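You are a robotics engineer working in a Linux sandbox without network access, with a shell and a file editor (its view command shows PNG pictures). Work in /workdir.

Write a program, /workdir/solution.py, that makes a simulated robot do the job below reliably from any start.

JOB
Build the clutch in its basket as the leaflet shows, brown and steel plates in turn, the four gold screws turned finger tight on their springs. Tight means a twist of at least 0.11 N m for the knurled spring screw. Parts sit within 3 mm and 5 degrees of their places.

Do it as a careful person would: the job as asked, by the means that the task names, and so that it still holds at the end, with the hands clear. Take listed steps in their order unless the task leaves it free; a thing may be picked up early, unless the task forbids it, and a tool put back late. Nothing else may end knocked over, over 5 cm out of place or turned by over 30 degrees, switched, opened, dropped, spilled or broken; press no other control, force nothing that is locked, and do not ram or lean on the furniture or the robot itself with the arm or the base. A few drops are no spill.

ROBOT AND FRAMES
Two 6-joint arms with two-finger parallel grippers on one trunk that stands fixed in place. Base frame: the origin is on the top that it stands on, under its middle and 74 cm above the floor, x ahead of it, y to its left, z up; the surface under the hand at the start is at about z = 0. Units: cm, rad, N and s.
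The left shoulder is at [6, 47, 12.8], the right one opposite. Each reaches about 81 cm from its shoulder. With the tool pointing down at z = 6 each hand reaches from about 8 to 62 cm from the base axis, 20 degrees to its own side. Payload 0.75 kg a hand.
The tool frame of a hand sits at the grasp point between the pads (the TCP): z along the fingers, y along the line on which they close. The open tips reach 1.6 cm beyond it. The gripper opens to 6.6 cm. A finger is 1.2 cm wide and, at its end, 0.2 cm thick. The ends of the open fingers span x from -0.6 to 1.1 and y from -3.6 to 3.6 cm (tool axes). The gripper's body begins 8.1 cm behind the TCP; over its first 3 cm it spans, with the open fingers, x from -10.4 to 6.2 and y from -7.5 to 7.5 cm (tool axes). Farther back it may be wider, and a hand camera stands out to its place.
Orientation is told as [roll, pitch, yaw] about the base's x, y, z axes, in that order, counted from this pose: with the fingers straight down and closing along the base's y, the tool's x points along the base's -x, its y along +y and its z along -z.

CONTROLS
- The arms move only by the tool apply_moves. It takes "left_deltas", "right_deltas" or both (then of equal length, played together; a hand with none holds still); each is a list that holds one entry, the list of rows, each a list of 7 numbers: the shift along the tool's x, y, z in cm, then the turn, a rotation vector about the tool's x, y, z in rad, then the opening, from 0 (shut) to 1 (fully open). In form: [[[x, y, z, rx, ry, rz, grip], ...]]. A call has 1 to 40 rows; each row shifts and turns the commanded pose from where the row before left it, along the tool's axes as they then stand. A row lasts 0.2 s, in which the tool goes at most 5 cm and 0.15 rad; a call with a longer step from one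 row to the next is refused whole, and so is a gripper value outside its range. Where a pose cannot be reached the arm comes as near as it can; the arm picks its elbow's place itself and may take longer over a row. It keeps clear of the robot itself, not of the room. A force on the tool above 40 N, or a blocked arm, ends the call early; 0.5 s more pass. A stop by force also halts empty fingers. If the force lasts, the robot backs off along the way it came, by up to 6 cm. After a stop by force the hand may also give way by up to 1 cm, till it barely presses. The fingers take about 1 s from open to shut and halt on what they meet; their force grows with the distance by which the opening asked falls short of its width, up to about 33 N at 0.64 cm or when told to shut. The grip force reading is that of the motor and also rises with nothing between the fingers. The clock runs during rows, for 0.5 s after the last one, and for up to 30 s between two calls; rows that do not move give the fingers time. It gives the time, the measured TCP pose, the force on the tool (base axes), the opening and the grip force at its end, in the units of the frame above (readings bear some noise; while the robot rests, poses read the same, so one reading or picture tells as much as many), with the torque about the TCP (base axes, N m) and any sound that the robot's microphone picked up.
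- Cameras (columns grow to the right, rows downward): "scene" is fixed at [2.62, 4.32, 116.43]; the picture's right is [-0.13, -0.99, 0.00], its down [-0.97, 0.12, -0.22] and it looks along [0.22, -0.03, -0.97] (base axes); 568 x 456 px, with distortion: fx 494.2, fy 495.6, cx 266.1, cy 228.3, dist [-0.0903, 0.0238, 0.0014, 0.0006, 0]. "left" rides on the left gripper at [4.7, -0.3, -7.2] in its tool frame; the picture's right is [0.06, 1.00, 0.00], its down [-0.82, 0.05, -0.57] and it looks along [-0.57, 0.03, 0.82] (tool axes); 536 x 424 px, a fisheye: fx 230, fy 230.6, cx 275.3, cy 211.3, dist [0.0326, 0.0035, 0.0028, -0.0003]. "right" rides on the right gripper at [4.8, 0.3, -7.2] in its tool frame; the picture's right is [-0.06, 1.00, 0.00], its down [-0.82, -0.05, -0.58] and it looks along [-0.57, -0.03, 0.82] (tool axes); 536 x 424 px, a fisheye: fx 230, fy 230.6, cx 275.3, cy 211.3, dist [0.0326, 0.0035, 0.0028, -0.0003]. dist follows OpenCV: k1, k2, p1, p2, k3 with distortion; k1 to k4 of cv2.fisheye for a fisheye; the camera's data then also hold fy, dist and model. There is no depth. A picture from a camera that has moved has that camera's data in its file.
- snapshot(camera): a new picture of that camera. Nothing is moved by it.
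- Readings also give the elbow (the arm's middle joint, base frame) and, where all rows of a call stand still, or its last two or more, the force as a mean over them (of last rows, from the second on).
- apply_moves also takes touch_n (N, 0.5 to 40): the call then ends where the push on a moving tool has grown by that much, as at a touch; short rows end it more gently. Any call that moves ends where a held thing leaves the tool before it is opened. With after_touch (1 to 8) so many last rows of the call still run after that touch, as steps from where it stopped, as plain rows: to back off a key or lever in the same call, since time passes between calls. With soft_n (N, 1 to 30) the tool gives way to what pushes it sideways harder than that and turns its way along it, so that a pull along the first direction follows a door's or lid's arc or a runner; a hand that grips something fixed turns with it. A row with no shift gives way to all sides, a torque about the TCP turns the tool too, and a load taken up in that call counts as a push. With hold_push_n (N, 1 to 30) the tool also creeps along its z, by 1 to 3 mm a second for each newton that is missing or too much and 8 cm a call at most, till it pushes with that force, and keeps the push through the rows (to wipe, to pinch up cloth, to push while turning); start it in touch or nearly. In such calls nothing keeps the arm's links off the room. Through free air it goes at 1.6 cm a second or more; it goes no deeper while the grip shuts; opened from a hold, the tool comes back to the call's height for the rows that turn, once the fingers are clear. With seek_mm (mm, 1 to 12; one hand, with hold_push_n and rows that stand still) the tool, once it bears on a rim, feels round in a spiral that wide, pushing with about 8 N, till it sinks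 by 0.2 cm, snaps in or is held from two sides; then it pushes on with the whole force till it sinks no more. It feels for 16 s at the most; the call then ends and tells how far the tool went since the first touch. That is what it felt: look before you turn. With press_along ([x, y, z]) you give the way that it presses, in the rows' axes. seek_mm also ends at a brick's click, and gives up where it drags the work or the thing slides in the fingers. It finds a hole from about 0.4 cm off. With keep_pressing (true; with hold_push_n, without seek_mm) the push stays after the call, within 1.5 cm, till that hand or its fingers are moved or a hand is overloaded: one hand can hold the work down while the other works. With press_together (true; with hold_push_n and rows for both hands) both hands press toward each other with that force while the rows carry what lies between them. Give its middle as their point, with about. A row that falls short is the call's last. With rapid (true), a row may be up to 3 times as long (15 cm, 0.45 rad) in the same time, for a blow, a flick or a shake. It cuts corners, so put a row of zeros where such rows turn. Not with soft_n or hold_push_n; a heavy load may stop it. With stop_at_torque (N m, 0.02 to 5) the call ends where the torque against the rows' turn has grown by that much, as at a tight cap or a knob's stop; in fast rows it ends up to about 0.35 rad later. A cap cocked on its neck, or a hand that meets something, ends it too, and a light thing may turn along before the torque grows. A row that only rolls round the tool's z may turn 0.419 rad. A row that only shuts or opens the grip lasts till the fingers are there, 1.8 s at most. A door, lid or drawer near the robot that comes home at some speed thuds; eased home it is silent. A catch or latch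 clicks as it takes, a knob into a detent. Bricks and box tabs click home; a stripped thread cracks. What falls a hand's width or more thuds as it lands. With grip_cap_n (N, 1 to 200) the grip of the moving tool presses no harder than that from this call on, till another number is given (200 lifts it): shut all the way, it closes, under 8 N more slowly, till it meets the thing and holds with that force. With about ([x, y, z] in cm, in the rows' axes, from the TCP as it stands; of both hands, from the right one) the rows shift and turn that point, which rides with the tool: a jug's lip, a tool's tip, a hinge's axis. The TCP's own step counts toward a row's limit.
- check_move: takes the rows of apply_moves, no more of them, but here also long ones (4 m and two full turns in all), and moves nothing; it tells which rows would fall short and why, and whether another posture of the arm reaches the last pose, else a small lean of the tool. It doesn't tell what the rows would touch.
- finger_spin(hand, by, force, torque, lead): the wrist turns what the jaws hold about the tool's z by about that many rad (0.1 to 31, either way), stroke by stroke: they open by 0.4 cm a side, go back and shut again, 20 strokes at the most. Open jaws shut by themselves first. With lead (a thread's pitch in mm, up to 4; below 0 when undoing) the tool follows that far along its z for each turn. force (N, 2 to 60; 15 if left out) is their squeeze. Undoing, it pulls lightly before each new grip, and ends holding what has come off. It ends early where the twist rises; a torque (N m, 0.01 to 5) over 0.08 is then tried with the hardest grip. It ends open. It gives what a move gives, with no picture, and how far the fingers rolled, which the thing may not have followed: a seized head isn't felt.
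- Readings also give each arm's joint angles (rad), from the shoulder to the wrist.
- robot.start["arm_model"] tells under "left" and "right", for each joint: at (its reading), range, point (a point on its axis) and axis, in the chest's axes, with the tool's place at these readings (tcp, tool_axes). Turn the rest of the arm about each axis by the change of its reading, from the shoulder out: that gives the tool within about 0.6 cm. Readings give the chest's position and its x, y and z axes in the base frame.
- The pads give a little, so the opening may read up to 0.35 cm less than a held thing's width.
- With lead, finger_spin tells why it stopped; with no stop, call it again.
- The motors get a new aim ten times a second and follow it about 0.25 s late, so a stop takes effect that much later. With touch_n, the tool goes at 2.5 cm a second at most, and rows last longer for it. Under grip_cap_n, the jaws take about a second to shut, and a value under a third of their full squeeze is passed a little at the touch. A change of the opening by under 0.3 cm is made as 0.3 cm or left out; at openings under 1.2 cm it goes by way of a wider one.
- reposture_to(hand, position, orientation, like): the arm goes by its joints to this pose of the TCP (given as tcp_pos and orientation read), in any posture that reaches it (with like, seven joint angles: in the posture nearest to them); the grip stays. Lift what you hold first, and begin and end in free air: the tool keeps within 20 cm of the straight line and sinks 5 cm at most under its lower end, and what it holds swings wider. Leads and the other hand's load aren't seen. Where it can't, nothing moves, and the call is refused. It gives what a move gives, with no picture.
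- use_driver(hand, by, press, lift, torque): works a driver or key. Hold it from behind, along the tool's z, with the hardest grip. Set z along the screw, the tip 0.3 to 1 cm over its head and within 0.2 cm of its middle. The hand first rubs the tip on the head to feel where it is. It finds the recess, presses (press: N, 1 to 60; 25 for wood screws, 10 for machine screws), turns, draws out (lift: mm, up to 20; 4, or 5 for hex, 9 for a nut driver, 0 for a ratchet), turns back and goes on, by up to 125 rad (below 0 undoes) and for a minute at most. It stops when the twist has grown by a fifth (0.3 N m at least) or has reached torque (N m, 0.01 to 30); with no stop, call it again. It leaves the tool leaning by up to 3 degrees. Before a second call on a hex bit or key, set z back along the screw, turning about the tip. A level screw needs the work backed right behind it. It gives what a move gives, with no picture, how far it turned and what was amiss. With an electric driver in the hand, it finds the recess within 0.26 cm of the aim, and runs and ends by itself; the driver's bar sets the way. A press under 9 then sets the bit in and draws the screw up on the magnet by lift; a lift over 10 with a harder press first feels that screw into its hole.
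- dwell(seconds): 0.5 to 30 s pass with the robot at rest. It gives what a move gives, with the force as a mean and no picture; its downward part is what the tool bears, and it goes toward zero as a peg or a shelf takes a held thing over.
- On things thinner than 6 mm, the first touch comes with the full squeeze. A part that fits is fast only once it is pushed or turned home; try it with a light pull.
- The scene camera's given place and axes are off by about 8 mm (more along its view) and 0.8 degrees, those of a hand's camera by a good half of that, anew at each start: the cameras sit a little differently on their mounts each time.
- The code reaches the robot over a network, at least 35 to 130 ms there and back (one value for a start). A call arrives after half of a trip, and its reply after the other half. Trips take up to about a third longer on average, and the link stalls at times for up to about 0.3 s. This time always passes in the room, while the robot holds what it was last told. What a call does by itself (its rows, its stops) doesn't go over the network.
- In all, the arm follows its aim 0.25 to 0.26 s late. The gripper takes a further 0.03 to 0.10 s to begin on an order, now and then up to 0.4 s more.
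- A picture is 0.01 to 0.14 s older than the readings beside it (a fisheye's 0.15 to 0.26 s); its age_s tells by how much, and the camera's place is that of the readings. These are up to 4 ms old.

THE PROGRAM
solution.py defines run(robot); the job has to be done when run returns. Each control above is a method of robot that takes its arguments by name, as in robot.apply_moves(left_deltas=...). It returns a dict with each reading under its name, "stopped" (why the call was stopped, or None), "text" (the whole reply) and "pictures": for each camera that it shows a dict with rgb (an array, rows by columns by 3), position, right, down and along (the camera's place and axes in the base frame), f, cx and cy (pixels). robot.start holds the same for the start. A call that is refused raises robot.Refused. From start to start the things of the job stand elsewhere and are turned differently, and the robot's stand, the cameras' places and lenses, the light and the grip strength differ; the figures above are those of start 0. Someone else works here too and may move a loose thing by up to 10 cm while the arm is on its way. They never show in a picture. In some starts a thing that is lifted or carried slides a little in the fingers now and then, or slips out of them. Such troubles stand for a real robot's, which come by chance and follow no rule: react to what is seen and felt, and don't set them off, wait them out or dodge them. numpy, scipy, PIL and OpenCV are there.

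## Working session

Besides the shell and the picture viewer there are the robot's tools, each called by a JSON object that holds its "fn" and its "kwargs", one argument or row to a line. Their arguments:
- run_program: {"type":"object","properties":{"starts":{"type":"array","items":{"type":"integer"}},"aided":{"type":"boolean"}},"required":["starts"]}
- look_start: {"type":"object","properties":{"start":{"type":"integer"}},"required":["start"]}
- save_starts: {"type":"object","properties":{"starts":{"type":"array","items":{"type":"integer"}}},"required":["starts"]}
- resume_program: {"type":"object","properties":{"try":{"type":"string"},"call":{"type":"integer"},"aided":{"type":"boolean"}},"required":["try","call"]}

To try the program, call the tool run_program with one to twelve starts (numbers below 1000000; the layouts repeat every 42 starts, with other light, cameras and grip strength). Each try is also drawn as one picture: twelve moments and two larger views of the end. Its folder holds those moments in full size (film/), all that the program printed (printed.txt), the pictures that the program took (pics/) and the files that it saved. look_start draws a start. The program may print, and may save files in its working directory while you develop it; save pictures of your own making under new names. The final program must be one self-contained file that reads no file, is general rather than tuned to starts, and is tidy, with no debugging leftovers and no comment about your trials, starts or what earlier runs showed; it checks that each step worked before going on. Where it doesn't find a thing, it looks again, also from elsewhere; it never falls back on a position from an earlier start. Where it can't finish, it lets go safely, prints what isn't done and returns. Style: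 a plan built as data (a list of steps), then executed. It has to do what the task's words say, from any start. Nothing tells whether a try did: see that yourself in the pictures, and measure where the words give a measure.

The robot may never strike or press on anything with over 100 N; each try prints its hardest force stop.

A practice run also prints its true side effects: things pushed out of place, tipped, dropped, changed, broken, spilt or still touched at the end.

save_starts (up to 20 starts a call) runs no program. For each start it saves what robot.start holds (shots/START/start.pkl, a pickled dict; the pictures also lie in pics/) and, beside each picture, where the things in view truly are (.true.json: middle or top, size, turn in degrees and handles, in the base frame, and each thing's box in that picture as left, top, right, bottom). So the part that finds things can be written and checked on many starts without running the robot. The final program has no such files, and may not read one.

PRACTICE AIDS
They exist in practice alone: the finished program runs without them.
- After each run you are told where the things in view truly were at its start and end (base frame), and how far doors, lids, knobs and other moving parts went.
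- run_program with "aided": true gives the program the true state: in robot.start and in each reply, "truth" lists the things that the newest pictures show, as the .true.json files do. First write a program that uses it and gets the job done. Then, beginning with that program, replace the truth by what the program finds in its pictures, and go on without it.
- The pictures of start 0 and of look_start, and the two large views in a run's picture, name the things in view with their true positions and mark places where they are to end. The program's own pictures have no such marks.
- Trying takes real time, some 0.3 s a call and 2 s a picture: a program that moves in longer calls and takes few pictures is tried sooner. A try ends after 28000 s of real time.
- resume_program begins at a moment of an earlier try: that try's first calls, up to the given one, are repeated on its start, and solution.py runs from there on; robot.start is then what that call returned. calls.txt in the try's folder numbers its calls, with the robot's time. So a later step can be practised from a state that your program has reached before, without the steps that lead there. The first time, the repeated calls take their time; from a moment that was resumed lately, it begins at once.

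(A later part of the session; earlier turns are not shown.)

```bash
cd /workdir; sed -n 2160,2600p solution.py
```

```text
            fit = refit(view, Thing(part, swung(pivot, swing) @ thing.pose), others, pivot, doubt, reaches)
            results.append((likeness([view], part, fit, others) - 0.08 * abs(swing), fit.pose))
        score, pose = max(results, key=lambda result: result[0])
        if score < 0.4:
            raise Trouble(f"the {part.name} is not where it was")
        thing.pose = pose

    def grasp(self, thing, take):
        arm, part = take.arm, thing.shape
        goal = shift(0, 0, 0.15 * take.grip.on_table) @ thing.pose @ take.pose
        arm.move(backed(goal, 0.8), 0.15, 2, 1.2)
        arm.move(goal, 0.1, 4, 0.6, height=1)
        if take.grip.on_table:
            arm.press(3)
        arm.shut(part.squeeze)
        if abs(arm.opening + 0.12 - take.grip.width) > 0.2:
            arm.set_opening(take.opening)
            raise Trouble(f"the fingers missed the {part.name}")
        held = inverse(arm.tool) @ thing.pose
        arm.load, arm.attempts = thing, 0
        arm.held = arm.grasped = shift(0, -carry(held @ take.pose, PAD)[1], 0) @ held

    def check_hold(self, arm, view):
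        """Measure how the part sits in the fingers, where it may have slid or swung."""
        part = arm.load.shape
        if arm.opening < 0.15:
            raise Trouble(f"the {part.name} slipped out of the fingers")
        fit = fit_held(view, part, arm.grasped, 1, 1)
        if fit.support < part.clear_support(arm.grasped):
            fit = max(fit, fit_held(view, part, arm.grasped, 4, 8), key=lambda other: other.support - 0.06 * (other is not fit))
        if fit.support < 0.4:
            raise Trouble(f"the {part.name} is not to be seen in the fingers")
        arm.held = inverse(arm.tool) @ fit.pose
        if np.abs(carry(arm.held, part.hull.centres) - carry(arm.grasped, part.hull.centres)).max() > 0.18:
            arm.grasped = arm.held

    def approach(self, thing, take):
        self.use(take.arm)
        take.arm.set_opening(take.opening)
        self.travel(take.arm, backed(thing.pose @ take.pose, APPROACH))
        self.spot(take.arm, thing, frame(at=thing.core), [0.4, 0.4, 0.12, 0.02, 0.02, 0.05])

    def pick(self, thing, take):
        arm = take.arm
        self.approach(thing, take)
        self.grasp(thing, take)
        self.world.loose.remove(thing)
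        self.rise(arm, next((by for by in range(4, 12) if self.world.gaps(Balls.at(thing.rims + by * Z)).min() > 1.5), 4))
        self.check_hold(arm, arm.look())

    def take_from(self, giver, take):
        """Close in on the giver's load and grasp it, unless it has swung so far that the hands must meet anew."""
        thing, taker, pad = giver.load, take.arm, giver.tool @ frame(at=PAD)
        for back, doubt, swings in ((3, 0.3, 0.13 * np.arange(-6, 7)), (1, 0.2, (0,))):
            taker.move(backed(thing.pose @ take.pose, back), 0.2, 2)
            self.spot(taker, thing, pad, [doubt] * 3 + [0.02, 0.05, 0.02], swings)
            swing = difference(giver.tool, thing.pose @ inverse(giver.held))[4]
            if abs(swing) > 0.25:
                giver.held = giver.grasped = swung(frame(at=PAD), swing) @ giver.held
                raise Trouble(f"the {thing.shape.name} has swung in the fingers")
        self.grasp(thing, take)

    def hand_over(self, giver, pose, take):
        thing, taker = giver.load, take.arm
        self.use(giver)
        self.travel(giver, pose @ inverse(giver.held))
        self.check_hold(giver, giver.look())
        thing.pose = giver.tool @ giver.held
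        taker.set_opening(take.opening)
        self.travel(taker, backed(thing.pose @ take.pose, 6))
        try:
            self.take_from(giver, take)
        except Trouble:
            taker.move(backed(taker.tool, 6), 1, 1, 1.5)
            raise
        giver.let_go(1.6)
        giver.move(backed(giver.tool, 6), 1, 1, 1.5)
        self.use(taker)
        self.check_hold(taker, taker.look())

    def put_down(self, arm, pose):
        thing = arm.load
        self.use(arm)
        self.travel(arm, backed(pose @ inverse(arm.held), APPROACH))
        self.check_hold(arm, arm.look())
        for height in (0.9, 0.1):
            arm.move(shift(0, 0, height) @ pose @ inverse(arm.held), 0.1, 3, 0.8, height=1)
        thing.pose = pose
        arm.let_go(1.4)
        self.world.loose.append(thing)
        arm.move(backed(arm.tool, APPROACH), 1, 1, 1.2)

    def riders(self, thing):
        """The small parts that would be knocked if a plate were lifted."""
        sweep = lattice([0], [0], np.arange(0.5, 4, 0.2)).reshape(-1, 1, 3)
        return [other for other in self.world.loose if isinstance(thing.shape, Plate) and isinstance(other.shape, SmallPart)
                and thing.distance(other.rims - sweep).min() < 0.12]


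class Fitter(Handler):
    """Puts the parts into the clutch."""

    def __init__(self, robot, parts):
        super().__init__(robot, parts)
        self.unchecked = None

    def sight_clutch(self, view, *more, least=0.5):
        """The clutch's pose as this camera has it."""
        outline = outline_of(CLUTCH, [*self.world.built, *more])
        fits = [fit_edges([view], outline, self.world.clutch.pose, [0.3] * 3 + [0.01] * 3, reaches) for reaches in ((6, 4, 2, 1.5), (3, 2, 1.5))]
        fit = max(fits, key=lambda fit: fit.support)
        if fit.support < least:
            raise Trouble("the clutch does not show clearly")
        return fit.pose

    def sight_load(self, arm):
        view = arm.look()
        self.check_hold(arm, view)
        return self.sight_clutch(view, Thing(arm.load.shape, arm.tool @ arm.held))

    def lower(self, arm, step, leeway):
        """Line the held part up over its guide and lower it; tells whether it has gone in."""
        def go(z, within, tries):
            return arm.move(clutch @ step.at(z) @ inverse(arm.held), within, tries, 0.5, carry(arm.held, step.part.leads), 0.4)

        def height():
            return (inverse(clutch) @ arm.tool @ arm.held)[2, 3]

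        def is_down(z, slack):
            off = difference(clutch @ step.at(z), arm.tool @ arm.held)
            return np.hypot(*off[:2]) < 0.4 and off[2] < slack and np.hypot(*off[3:5]) < step.cant

        for _ in range(7):
            clutch = self.sight_load(arm)
            if is_down(step.releases[0], step.slack / 2):
                return True
            if go(step.entry + HOVER, step.play, 0):
                break
            go(step.entry + HOVER, 0.8 * step.play, 6)
        release = self.releasing(arm, step, inverse(arm.held), arm.opening)[1]
        if release is None:
            raise Trouble(f"the {step.part.name} sits badly in the fingers")
        held_up = not go(max(release, step.entry - 0.45), 0.14, 2) and height() > step.entry - 0.3
        if held_up and release < step.entry - 0.45 or step.part is SCREW:
            arm.press(6, seek_mm=3)
        if height() > step.entry - 0.2 > release + 0.2:
            return False
        if height() > release + 0.15 and step.part is not SCREW:
            go(release, 0.08, 2)
        clutch = self.sight_load(arm)
        return is_down(release, step.slack + leeway)

    def settled(self, view, step, least):
        """Where the part has come to rest on its way to the seat, in the clutch's frame; None if it does not show there."""
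        clutch = self.sight_clutch(view, Thing(step.part, self.world.clutch.pose @ step.at(step.seat[2])), least=0)
        others = [Thing(CLUTCH, clutch)] + [Thing(thing.shape, clutch @ inverse(self.world.clutch.pose) @ thing.pose) for thing in self.world.built]
        fits = [refit(view, thing, others, frame(at=thing.core), [0.08, 0.08, 0.3, 0.04, 0.04, 0.03], (5, 3, 2, 1.5))
                for thing in (Thing(step.part, clutch @ step.at(z)) for z in np.arange(step.seat[2], step.entry + 0.4, 0.4))]
        best = max(fits, key=lambda fit: fit.support + 0.08 * (fit is fits[0]))
        return inverse(clutch) @ best.pose if best.support > least and face_colour([view], step.part, best.pose, others) > 0.5 else None

    def insert(self, arm, step, turn):
        arm.held, arm.grasped = arm.held @ inverse(turn), arm.grasped @ inverse(turn)
        self.use(arm)
        self.travel(arm, self.world.clutch.pose @ step.at(step.over) @ inverse(arm.held))
        for leeway in (0, 0.06, 0.12):
            if self.lower(arm, step, leeway):
                break
            arm.relax()
            self.rise(arm, step.entry + 1.2 - (arm.tool @ arm.held)[2, 3])
        else:
            raise Trouble(f"the {step.part.name} does not go in")
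        self.unchecked = arm.load
        arm.let_go(LET_GO)
        self.rise(arm, 5)

    def drag_round(self, thing, take):
        """Drag a ring that hangs in the clutch round with the fingertips: it drops into its slots, or tips up and can be gripped."""
        arm = take.arm
        turn = -wrapped(heading(inverse(self.world.clutch.pose) @ thing.pose), 2 * np.pi / thing.shape.folds)
        self.approach(thing, take)
        arm.set_opening(0)
        arm.move(backed(thing.pose @ take.pose, 0.8), 0.15, 2, 1.2)
        self.world.loose.remove(thing)
        self.unchecked = thing
        for angle in (0, turn + 0.08 * np.sign(turn)):
            arm.move(thing.pose @ yawed(angle) @ take.pose, 0.1, 3, 0.3, height=1)
        self.rise(arm, 5)

    def confirm(self, step):
        """See that the part which was let go has come to rest in its seat."""
        thing, world = self.unchecked, self.world
        thing.pose = world.clutch.pose @ step.at(step.seat[2])
        arm = min(self.arms, key=lambda arm: apart(arm.tool, thing.pose))

        def is_home(rest):
            return rest is not None and rest[2, 3] < step.seat[2] + 0.3 and np.sin(lean(rest)) < 0.09

        arm.set_opening(FULL_OPENING)
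        rests = [self.settled(arm.look(), step, 0.74) if apart(arm.tool, thing.pose) < 12 else None]
        if not is_home(rests[0]):
            rests = [self.settled(view, step, 0.67 if isinstance(step.part, Plate) else 0.58) for view in self.close_views(thing, arm, 3)]
        self.unchecked = None
        if sum(map(is_home, rests)) > len(rests) / 2:
            return world.built.append(thing)
        seen = [rest for rest in rests if rest is not None]
        if not seen or isinstance(step.part, Plate):
            self.lost.append(thing)
            raise Trouble(f"the {step.part.name} is not in its place")
        thing.pose = world.clutch.pose @ seen[-1]
        world.loose.append(thing)
        raise Trouble(f"the {step.part.name} has not gone home")


class Tightener(Fitter):
    """Turns the screws, stroke by stroke."""

    @staticmethod
    def has_head(arm):
        return abs(arm.opening + 0.15 - 2 * SCREW.head.radius) < 0.12

    def take_head(self, arm, pose):
        """Shut the fingers on the middle of the screw's head, clear of its flange."""
        for attempt in range(4):
            arm.move(shift(0, 0, 0.08 * attempt) @ pose, 0.13, 5, 0.7, height=0.7)
            arm.set_opening(0, grip_cap_n=SCREW.squeeze)
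            if self.has_head(arm) and abs(pose[:3, 0] @ (carry(arm.tool, TIP) - carry(pose, TIP))) < 0.22:
                return
            arm.set_opening(AROUND_HEAD)
        raise Trouble("the fingers miss the screw's head")

    def stroke(self, arm, pose, by, **options):
        """Take the head, turn it, let go and turn back; gives the angle made, whether it met resistance, and the twist."""
        self.take_head(arm, pose)
        place, began = carry(pose, TIP), arm.angles[5]
        try:
            torque = arm.wind(by, place, **options)
            made, resisted = abs(arm.angles[5] - began), arm.resisted
            if not self.has_head(arm):
                raise Trouble("the screw's head slid out of the fingers")
        finally:
            arm.set_opening(AROUND_HEAD)
        friction = arm.wind(-made, place)
        return made, resisted, torque - friction

    def tighten(self, step):
        """Run a screw down its thread till it bears, then turn on with the hardest grip, the fingers slipping at the end."""
        clutch = self.world.clutch.pose
        screw = min((thing for thing in self.world.built if thing.shape is SCREW), key=lambda thing: apart(thing.pose, clutch @ step.at(0)))

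        def over_head(azimuth, tips):
            axes = turn_onto(Z, clutch[:3, 2]) @ hand_axes(azimuth)
            return frame(axes, carry(clutch @ step.at(screw.pose[2, 3]), tips * Z)) @ frame(at=-TIP)

        arm = min(self.arms, key=lambda arm: arm.strain(over_head(arm.bearing(screw.core), 2.6)) + self.noise())
        middle = arm.solve(over_head(arm.bearing(screw.core), 2.6))
        if middle is None:
            raise Trouble("no hand reaches the screw")
        azimuth = arm.bearing(screw.core) + arm.linkage.roll_sense * middle[5] + STROKE / 2
        self.use(arm)
        arm.set_opening(AROUND_HEAD)
        self.travel(arm, over_head(azimuth, 2.6))
        clutch = self.sight_clutch(arm.look())
        arm.move(over_head(azimuth, 1.9), 0.15, 4, 0.7)

        halts = 0
        for _ in range(14):
            made, resisted, _ = self.stroke(arm, over_head(azimuth, 0.55), STROKE, stop_at_torque=BEARING_TWIST)
            screw.pose[2, 3] = max(step.tight, screw.pose[2, 3] - THREAD * made / (2 * np.pi))
            halts = halts + 1 if resisted else 0
            if halts > (0 if screw.pose[2, 3] < step.tight + 0.7 * THREAD else 2):
                break
        twists = []
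        while len(twists) < 5 or (np.mean(sorted(twists)[-3:]) < 1.3 * step.twist and len(twists) < 10):
            twists.append(self.stroke(arm, over_head(azimuth, 0.55), LAST_STROKE)[2])
        self.rise(arm, 4)
        if not halts and np.mean(sorted(twists)[-3:]) < step.twist:
            raise Trouble("the screw does not get tight")
        screw.pose[2, 3] = step.tight


# ---------------------------------------------------------------- working through the steps

class Builder(Tightener):
    MOST_SETBACKS = 12

    def __init__(self, robot, parts):
        super().__init__(robot, parts)
        self.failures = Counter()
        self.mishaps = Trouble, ValueError, robot.Refused

    def fetch(self, step):
        """Pick up a part for the step, or else a part that is in its way."""
        world = self.world
        if not any(thing.shape is step.part for thing in world.loose) and not self.find_again(step.part, world.clutch.pose[:3, 3]):
            raise Trouble(f"no {step.part.name} is to be seen")
        things = [thing for thing in world.loose if thing.shape is step.part]
        on_top = [thing for thing in things if thing.core[2] > 3]
        thing = min(on_top or things, key=lambda thing: apart(thing.pose, world.clutch.pose) + 30 * len(self.riders(thing)) + 15 * self.failures[thing])
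        self.examine(thing)
        for rider in self.riders(thing):
            self.examine(rider)
            if rider in self.riders(thing) and self.failures[rider] < 2:
                take = self.taking(rider, lambda arm, grip: 0.0 if any(True for _ in self.layings(arm, rider.shape, grip.pose, grip.width)) else np.inf)[1]
                if take:
                    self.failures[rider] += 1
                    return self.pick(rider, take)
        self.failures[thing] += 1
        take = self.route(step, thing)[2]
        if take:
            return self.pick(thing, take)
        hangs = isinstance(step.part, Ring) and apart(thing.pose, world.clutch.pose) < 1
        take = self.touching(thing)[1] if hangs else None
        if take is None:
            raise Trouble(f"the {step.part.name} cannot be gripped where it lies")
        self.drag_round(thing, take)

    def pass_on(self, arm, step):
        """Bring the part in a hand one stage nearer to its seat."""
        part, grip_pose = arm.load.shape, inverse(arm.held)
        if part is step.part:
            cost, turn = self.placing(arm, step, grip_pose, arm.opening)
            if cost < 10 + 4 * self.failures[arm.load] and arm.attempts < 2:
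                arm.attempts += 1
                return self.insert(arm, step, turn)
            if isinstance(part, SmallPart) and grip_pose[2, 2] > -0.5:
                way = self.meeting(arm, grip_pose, arm.opening, self.final_grips(self.other(arm), step))[1]
                if way:
                    return self.hand_over(arm, *way)
            pose = self.laying(arm, step, grip_pose, arm.opening)
            if pose is not None:
                return self.put_down(arm, pose)
        self.put_aside(arm)

    def put_aside(self, arm):
        pose = next(self.layings(arm, arm.load.shape, inverse(arm.held), arm.opening), None)
        if pose is None:
            raise Trouble(f"there is no place for the {arm.load.shape.name}")
        self.put_down(arm, pose)

    def advance(self, step):
        """Do the next thing that the step needs; tells whether it is done."""
        laden = [arm for arm in self.arms if arm.load]
        if isinstance(step, LookOver):
            self.look_over()
        elif isinstance(step, Tighten):
            self.tighten(step)
        elif self.unchecked:
            self.confirm(step)
        elif laden:
            self.pass_on(laden[0], step)
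            return False
        else:
            self.fetch(step)
            return False
        return True

    def recover(self, step):
        """Get the hands into free air, and find again what they have lost; it may have dropped into its seat."""
        for arm in self.arms:
            arm.relax()
            if arm.load and arm.opening < 0.15:
                thing = arm.load
                thing.pose = arm.tool @ arm.held
                if thing.shape is step.part and apart(thing.pose, self.world.clutch.pose @ step.at(0)) < 5:
                    self.unchecked = thing
                else:
                    self.lost.append(thing)
                arm.let_go(2)
            if self.room_at(arm, [arm.angles])[0] < 1.5:
                with suppress(Trouble):
                    self.rise(arm, 4)
        while self.lost:
            thing = self.lost[-1]
            if not self.find_again(thing.shape, thing.core) and isinstance(thing.shape, Plate):
                self.unchecked = thing
            self.lost.pop()

    def carry_out(self, step):
        self.setbacks, troubled = 0, False
        for _ in range(60):
            try:
                if troubled:
                    troubled = False
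                    self.recover(step)
                if self.advance(step):
                    return
            except self.mishaps as trouble:
                self.setbacks, troubled = self.setbacks + 1, True
                print(f"{step.name}: {trouble}")
                if self.setbacks > self.MOST_SETBACKS:
                    break
        raise Trouble(f"gave up on {step.name}")

    def clear_hands(self):
        for arm in self.arms:
            for action in (self.put_aside if arm.load and arm.opening > 0.15 else None, self.park):
                try:
                    if action:
                        action(arm)
                except self.mishaps as trouble:
                    print(f"clearing the {arm.side} hand: {trouble}")


# ---------------------------------------------------------------- the plan

RING_RELEASES = (6.5, 6.9, 7.0, 7.1, 7.2)
PLAN = [
    LookOver("looking the table over"),
    Insert("first brown plate", BROWN, (0, 0, 4.7), BASKET_TOP, RING_RELEASES, 0.1),
    Insert("first steel plate", STEEL, (0, 0, 5.0), BASKET_TOP, RING_RELEASES, 0.1),
    Insert("second brown plate", BROWN, (0, 0, 5.2), BASKET_TOP, RING_RELEASES, 0.1),
    Insert("second steel plate", STEEL, (0, 0, 5.5), BASKET_TOP, RING_RELEASES, 0.1),
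    Insert("third brown plate", BROWN, (0, 0, 5.7), BASKET_TOP, RING_RELEASES, 0.1),
    Insert("lifter", LIFTER, (0, 0, 4.6), SHAFT_TOP, (4.9, 5.2), 0.06),
    Insert("pressure plate", PRESSURE_PLATE, (0, 0, 6.0), POST_TOP, (6.3, 7.0, 7.6), 0.07),
    *(Insert(f"spring {k}", SPRING, (*post, 6.85), POST_TOP, (7.3, 7.8), 0.07, slack=0.55, cant=0.22) for k, post in enumerate(POSTS, 1)),
    *(step for k, post in enumerate(POSTS, 1) for step in (
        Insert(f"screw {k}", SCREW, (*post, 9.88), POST_TOP + 1.1, (9.88,), 0.06, slant=0.5, slack=0.18),
        Tighten(f"tightening screw {k}", post, 9.28, 0.11)))]


def run(robot):
    builder = Builder(robot, [step.part for step in PLAN if isinstance(step, Insert)])
    to_do = list(PLAN)
    try:
        while to_do:
            builder.carry_out(to_do[0])
            to_do.pop(0)
    except Trouble as trouble:
        print(f"Stopped: {trouble}. Not done: {', '.join(step.name for step in to_do)}.")
    finally:
        builder.clear_hands()
```

```bash
cd /workdir; python - <<'E'
import ast,re,collections
src=open('solution.py').read()
t=ast.parse(src)
names=set()
for n in ast.walk(t):
    if isinstance(n,(ast.FunctionDef,ast.ClassDef)): names.add(n.name)
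    if isinstance(n,ast.Name) and isinstance(n.ctx,ast.Store): names.add(n.id)
    if isinstance(n,ast.Attribute) and isinstance(n.ctx,ast.Store): names.add(n.attr)
    if isinstance(n,ast.alias): names.add(n.asname or n.name)
c=collections.Counter(re.findall(r'\w+',src))
print([n for n in names if c[n]<2])
print(re.findall(r'open\(|pickle|truth|np\.load|imread|print\(.*',src))
E
```

```text
['__len__']
['print(self, points):', 'print(self, points):', 'print(self, points):', 'print(self, points):', 'print(self, points):', 'print(lattice(ticks, ticks, [0])[:, :, 0] @ rot(turn * Z))', 'print(f"{step.name}: {trouble}")', 'print(f"clearing the {arm.side} hand: {trouble}")', 'print(f"Stopped: {trouble}. Not done: {\', \'.join(step.name for step in to_do)}.")']
```

{"fn": "run_program", "kwargs": {
  "starts": [34697,34993,35290,35594,35896,36201],
  "aided": false
}}

```text
start 34697: the program ran to its end; ended at 2295 s after 1293 calls; force stops 0; side effects: none; picture: runs/050_start34697/film.png
truly, at the start (base frame, cm): brown friction plate middle [23.5, 19.0, 1.5], turned -90.0 degrees; steel clutch plate middle [23.5, -19.0, 1.4], turned -90.0 degrees; brown friction plate middle [23.5, 35.0, 1.5], turned -90.0 degrees; steel clutch plate middle [23.5, -35.0, 1.4], turned -90.0 degrees; brown friction plate middle [39.5, 19.0, 1.5], turned -90.0 degrees; clutch lifter middle [37.1, -11.3, 1.7], turned -76.0 degrees; pressure plate middle [40.1, 36.6, 1.3], turned -147.0 degrees; green clutch spring middle [24.6, -47.0, 1.2], turned -157.0 degrees; green clutch spring middle [36.1, -18.1, 1.2], turned 72.0 degrees; green clutch spring middle [13.8, -0.9, 1.2], turned 42.0 degrees; green clutch spring middle [42.5, -43.1, 1.2], turned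 157.0 degrees; knurled spring screw middle [25.3, -26.3, 0.9], turned 118.0 degrees; knurled spring screw middle [51.2, -41.9, 1.2], turned -85.0 degrees; knurled spring screw middle [50.8, -26.0, 1.2], turned 100.0 degrees; knurled spring screw middle [30.1, -41.8, 1.2], turned 2.0 degrees; leaflet middle [61.5, -1.2, 13.3], turned -93.0 degrees
truly, at the end (base frame, cm): brown friction plate middle [28.0, 0.0, 4.8], turned -180.0 degrees; brown friction plate middle [28.0, 0.0, 5.8], turned 179.0 degrees; brown friction plate middle [28.0, 0.0, 5.3], turned -180.0 degrees; clutch lifter middle [28.0, 0.0, 6.3], turned -78.0 degrees; pressure plate middle [28.0, 0.0, 7.2], turned 180.0 degrees; green clutch spring middle [29.9, -2.0, 8.0], turned -51.0 degrees; green clutch spring middle [26.1, 1.9, 8.0], turned 133.0 degrees; green clutch spring middle [29.9, 1.9, 8.0], turned 11.0 degrees; green clutch spring middle [26.0, -1.9, 8.0], turned -147.0 degrees; knurled spring screw middle [29.9, -1.9, 9.4], turned 121.0 degrees; knurled spring screw middle [26.1, -1.9, 9.4], turned 10.0 degrees; knurled spring screw middle [29.9, 1.9, 9.4], turned -54.0 degrees; knurled spring screw middle [26.1, 1.9, 9.4], turned -79.0 degrees
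screw 1: the fingers missed the screw
screw 2: the fingers missed the screw

start 34993: the program ran to its end; ended at 2034 s after 1208 calls; force stops 0; side effects: none; picture: runs/050_start34993/film.png
truly, at the start (base frame, cm): brown friction plate middle [23.5, 24.0, 1.5], turned -90.0 degrees; steel clutch plate middle [23.1, -14.7, 1.4], turned -90.0 degrees; brown friction plate middle [23.5, 40.0, 1.5], turned -90.0 degrees; steel clutch plate middle [14.7, -31.7, 0.3], turned -86.0 degrees; brown friction plate middle [39.5, 24.0, 1.5], turned -90.0 degrees; clutch lifter middle [19.0, 9.7, 1.7], turned -174.0 degrees; pressure plate middle [49.5, 42.3, 1.3], turned 68.0 degrees; green clutch spring middle [37.0, -32.2, 1.2], turned 84.0 degrees; green clutch spring middle [43.6, -1.8, 1.2], turned 155.0 degrees; green clutch spring middle [35.0, -22.0, 1.2], turned -103.0 degrees; green clutch spring middle [11.4, -2.4, 1.2], turned 34.0 degrees; knurled spring screw middle [40.3, -34.2, 1.4], turned 119.0 degrees; knurled spring screw middle [26.4, -38.0, 1.2], turned 4.0 degrees; knurled spring screw middle [37.3, 1.8, 1.3], turned 147.0 degrees; knurled spring screw middle [26.4, -15.2, 2.2], turned 94.0 degrees; leaflet middle [60.2, 7.5, 13.3], turned -91.0 degrees
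truly, at the end (base frame, cm): brown friction plate middle [28.0, 5.0, 4.8], turned -180.0 degrees; brown friction plate middle [28.0, 5.1, 5.8], turned 180.0 degrees; brown friction plate middle [28.0, 5.0, 5.3], turned -180.0 degrees; clutch lifter middle [28.0, 5.0, 6.3], turned -146.0 degrees; pressure plate middle [28.0, 5.0, 7.2], turned 0.0 degrees; green clutch spring middle [29.9, 3.2, 8.0], turned 169.0 degrees; green clutch spring middle [30.0, 6.8, 8.0], turned 169.0 degrees; green clutch spring middle [26.1, 3.1, 8.0], turned -80.0 degrees; knurled spring screw middle [26.1, 3.1, 9.4], turned 136.0 degrees; knurled spring screw middle [29.9, 3.1, 9.4], turned -81.0 degrees; knurled spring screw middle [29.9, 6.9, 9.4], turned -50.0 degrees; knurled spring screw middle [26.1, 6.9, 9.4], turned -33.0 degrees

start 35290: the program ran to its end; ended at 456 s after 230 calls; force stops 0; side effects: none; picture: runs/050_start35290/film.png
truly, at the start (base frame, cm): brown friction plate middle [23.5, 24.0, 1.5], turned -90.0 degrees; steel clutch plate middle [29.2, -10.6, 1.0], turned -90.0 degrees; brown friction plate middle [23.5, 40.0, 1.5], turned -90.0 degrees; steel clutch plate middle [14.8, -31.9, 0.3], turned -61.0 degrees; brown friction plate middle [39.5, 24.0, 1.5], turned -90.0 degrees; clutch lifter middle [40.7, -1.2, 1.7], turned -5.0 degrees; pressure plate middle [43.1, 45.0, 1.3], turned 142.0 degrees; green clutch spring middle [45.6, 4.3, 1.2], turned -155.0 degrees; green clutch spring middle [46.5, -1.5, 1.2], turned -153.0 degrees; green clutch spring middle [48.3, -26.2, 1.2], turned 104.0 degrees; green clutch spring middle [12.1, 0.1, 1.2], turned 160.0 degrees; knurled spring screw middle [44.6, -10.2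, 1.4], turned 167.0 degrees; knurled spring screw middle [47.5, -39.7, 1.2], turned -106.0 degrees; knurled spring screw middle [6.5, -31.5, 1.2], turned 146.0 degrees; knurled spring screw middle [47.3, -30.8, 1.2], turned 161.0 degrees; leaflet middle [62.9, -2.8, 13.3], turned -90.0 degrees
truly, at the end (base frame, cm): brown friction plate middle [23.5, 24.0, 1.5], turned -90.0 degrees; steel clutch plate middle [29.2, -10.6, 1.0], turned -90.0 degrees; brown friction plate middle [23.5, 40.0, 1.5], turned -90.0 degrees; steel clutch plate middle [14.8, -31.9, 0.3], turned -61.0 degrees; brown friction plate middle [39.5, 24.0, 1.5], turned -90.0 degrees; clutch lifter middle [40.7, -1.2, 1.7], turned -5.0 degrees; pressure plate middle [43.1, 45.0, 1.3], turned 142.0 degrees; green clutch spring middle [45.6, 4.3, 1.2], turned -155.0 degrees; green clutch spring middle [46.5, -1.5, 1.2], turned -153.0 degrees; green clutch spring middle [48.3, -26.2, 1.2], turned 104.0 degrees; green clutch spring middle [12.1, 0.1, 1.2], turned 160.0 degrees; knurled spring screw middle [44.6, -10.2, 1.4], turned 167.0 degrees; knurled spring screw middle [47.5, -39.7, 1.2], turned -106.0 degrees; knurled spring screw middle [6.5, -31.5, 1.2], turned 146.0 degrees; knurled spring screw middle [47.3, -30.8, 1.2], turned 161.0 degrees
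first brown plate: the brown plate cannot be gripped where it lies
first brown plate: the brown plate cannot be gripped where it lies
first brown plate: the brown plate cannot be gripped where it lies
first brown plate: the brown plate cannot be gripped where it lies
first brown plate: the brown plate cannot be gripped where it lies
first brown plate: the brown plate cannot be gripped where it lies
first brown plate: the brown plate cannot be gripped where it lies
first brown plate: the brown plate cannot be gripped where it lies
first brown plate: the brown plate cannot be gripped where it lies
first brown plate: the brown plate cannot be gripped where it lies
first brown plate: the brown plate cannot be gripped where it lies
first brown plate: the brown plate cannot be gripped where it lies
first brown plate: the brown plate cannot be gripped where it lies
Stopped: gave up on first brown plate. Not done: first brown plate, first steel plate, second brown plate, second steel plate, third brown plate, lifter, pressure plate, spring 1, spring 2, spring 3, spring 4, screw 1, tightening screw 1, screw 2, tightening screw 2, screw 3, tightening screw 3, screw 4, tightening screw 4.

start 35594: the program ran to its end; ended at 2152 s after 1233 calls; force stops 0; side effects: none; picture: runs/050_start35594/film.png
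truly, at the start (base frame, cm): brown friction plate middle [18.5, 19.0, 1.5], turned -90.0 degrees; steel clutch plate middle [18.5, -19.9, 1.4], turned -88.0 degrees; brown friction plate middle [18.5, 35.0, 1.5], turned -90.0 degrees; steel clutch plate middle [25.8, -40.0, 0.8], turned -78.0 degrees; brown friction plate middle [34.5, 19.0, 1.5], turned -90.0 degrees; clutch lifter middle [37.3, 6.2, 1.7], turned -96.0 degrees; pressure plate middle [41.3, 37.5, 1.3], turned 27.0 degrees; green clutch spring middle [36.8, -0.1, 1.2], turned -61.0 degrees; green clutch spring middle [41.4, -9.8, 1.2], turned 137.0 degrees; green clutch spring middle [42.1, -25.3, 1.2], turned 63.0 degrees; green clutch spring middle [35.8, -9.0, 1.2], turned -82.0 degrees; knurled spring screw middle [12.2, -8.7, 0.9], turned -101.0 degrees; knurled spring screw middle [18.4, -37.7, 1.5], turned -147.0 degrees; knurled spring screw middle [16.1, -17.8, 2.3], turned 12.0 degrees; knurled spring screw middle [43.0, -0.4, 1.2], turned 99.0 degrees; leaflet middle [55.9, 0.8, 13.3], turned -89.0 degrees
truly, at the end (base frame, cm): brown friction plate middle [23.0, 0.0, 5.8], turned -180.0 degrees; brown friction plate middle [22.9, 0.0, 5.3], turned -180.0 degrees; clutch lifter middle [23.0, 0.0, 6.3], turned -101.0 degrees; pressure plate middle [22.9, 0.0, 7.2], turned 0.0 degrees; green clutch spring middle [24.9, 2.0, 8.0], turned -106.0 degrees; green clutch spring middle [21.0, -1.9, 8.0], turned 160.0 degrees; green clutch spring middle [24.9, -1.8, 8.0], turned 137.0 degrees; green clutch spring middle [21.1, 1.9, 8.0], turned -21.0 degrees; knurled spring screw middle [24.9, 1.9, 9.4], turned 175.0 degrees; knurled spring screw middle [24.9, -1.9, 9.4], turned -8.0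 degrees; knurled spring screw middle [21.1, -1.9, 9.4], turned 57.0 degrees; knurled spring screw middle [21.1, 1.9, 9.4], turned -53.0 degrees
first brown plate: the left arm was stopped: stopped in row 20 (left hand): the held thing left the tool; the commanded pose is now the measured one
screw 1: the screw has swung in the fingers

start 35896: the program ran to its end; ended at 2405 s after 1427 calls; force stops 1, the hardest at 40 N; side effects: none; picture: runs/050_start35896/film.png
truly, at the start (base frame, cm): brown friction plate middle [28.5, 24.0, 1.5], turned -90.0 degrees; steel clutch plate middle [30.5, -14.4, 1.4], turned -90.0 degrees; brown friction plate middle [28.5, 40.0, 1.5], turned -90.0 degrees; steel clutch plate middle [28.4, -29.0, 1.4], turned -89.0 degrees; brown friction plate middle [44.5, 24.0, 1.5], turned -90.0 degrees; clutch lifter middle [8.8, -8.3, 1.7], turned 29.0 degrees; pressure plate middle [48.4, 44.2, 1.3], turned -143.0 degrees; green clutch spring middle [43.1, -22.0, 1.2], turned 6.0 degrees; green clutch spring middle [35.3, -39.1, 1.2], turned 143.0 degrees; green clutch spring middle [38.7, -30.7, 1.2], turned -109.0 degrees; green clutch spring middle [43.1, -4.0, 1.2], turned 19.0 degrees; knurled spring screw middle [48.8, 5.0, 1.2], turned 140.0 degrees; knurled spring screw middle [20.8, -33.9, 1.0], turned -7.0 degrees; knurled spring screw middle [36.3, -18.2, 1.2], turned 74.0 degrees; knurled spring screw middle [48.4, -39.9, 1.2], turned -75.0 degrees; leaflet middle [63.9, 0.9, 13.3], turned -89.0 degrees
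truly, at the end (base frame, cm): brown friction plate middle [33.0, 5.0, 4.8], turned -180.0 degrees; brown friction plate middle [33.0, 5.0, 5.8], turned 180.0 degrees; brown friction plate middle [33.0, 5.0, 5.3], turned -180.0 degrees; clutch lifter middle [33.0, 5.0, 6.3], turned -9.0 degrees; pressure plate middle [33.0, 5.0, 7.2], turned 90.0 degrees; green clutch spring middle [31.1, 3.0, 8.0], turned 87.0 degrees; green clutch spring middle [34.9, 3.1, 8.0], turned -168.0 degrees; green clutch spring middle [31.1, 6.8, 8.0], turned 128.0 degrees; green clutch spring middle [34.8, 6.9, 8.0], turned 5.0 degrees; knurled spring screw middle [34.9, 6.9, 9.4], turned -135.0 degrees; knurled spring screw middle [31.1, 3.1, 9.4], turned 156.0 degrees; knurled spring screw middle [31.1, 6.9, 9.4], turned -21.0 degrees; knurled spring screw middle [34.9, 3.1, 9.4], turned 1.0 degrees
second steel plate: the right arm was stopped: stopped in row 6 (right hand): the held thing left the tool; the commanded pose is now the measured one
spring 2: the spring is not where it was
spring 3: the spring is not where it was
screw 2: the left arm was stopped: stopped in row 6 (left hand): the force on the tool passed its limit at 40 N (the readings are from after the stop); the commanded pose is now the measured one
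screw 2: the screw is not in its place

start 36201: the program ran to its end; ended at 2135 s after 1283 calls; force stops 0; side effects: none; picture: runs/050_start36201/film.png
truly, at the start (base frame, cm): brown friction plate middle [28.5, 24.0, 1.5], turned -90.0 degrees; steel clutch plate middle [21.1, -14.0, 0.8], turned -90.0 degrees; brown friction plate middle [28.5, 40.0, 1.5], turned -90.0 degrees; steel clutch plate middle [31.7, -30.4, 1.4], turned -90.0 degrees; brown friction plate middle [44.5, 24.0, 1.5], turned -90.0 degrees; clutch lifter middle [17.9, 7.0, 1.7], turned 179.0 degrees; pressure plate middle [43.7, 48.4, 1.3], turned 88.0 degrees; green clutch spring middle [59.6, -30.7, 1.2], turned -136.0 degrees; green clutch spring middle [40.7, -33.4, 1.2], turned 60.0 degrees; green clutch spring middle [41.7, -13.2, 1.2], turned -148.0 degrees; green clutch spring middle [36.9, -12.5, 1.2], turned -123.0 degrees; knurled spring screw middle [47.0, 6.6, 1.2], turned -34.0 degrees; knurled spring screw middle [37.7, -33.5, 1.2], turned 34.0 degrees; knurled spring screw middle [14.9, -20.2, 1.2], turned -123.0 degrees; knurled spring screw middle [19.9, -32.4, 1.2], turned 83.0 degrees; leaflet middle [65.0, -0.6, 13.3], turned -86.0 degrees
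truly, at the end (base frame, cm): brown friction plate middle [33.0, 5.0, 4.8], turned -180.0 degrees; brown friction plate middle [33.0, 5.0, 5.8], turned 179.0 degrees; brown friction plate middle [33.0, 5.0, 5.3], turned -180.0 degrees; clutch lifter middle [33.0, 5.0, 6.3], turned -148.0 degrees; pressure plate middle [33.0, 5.0, 7.2], turned 0.0 degrees; green clutch spring middle [34.9, 3.1, 8.0], turned -50.0 degrees; green clutch spring middle [31.1, 3.1, 8.0], turned 103.0 degrees; green clutch spring middle [34.8, 6.9, 8.0], turned -82.0 degrees; knurled spring screw middle [34.9, 6.9, 9.4], turned -176.0 degrees; knurled spring screw middle [31.1, 3.1, 9.4], turned -157.0 degrees; knurled spring screw middle [31.1, 6.9, 9.4], turned 89.0 degrees; knurled spring screw middle [34.9, 3.1, 9.4], turned 67.0 degrees
```

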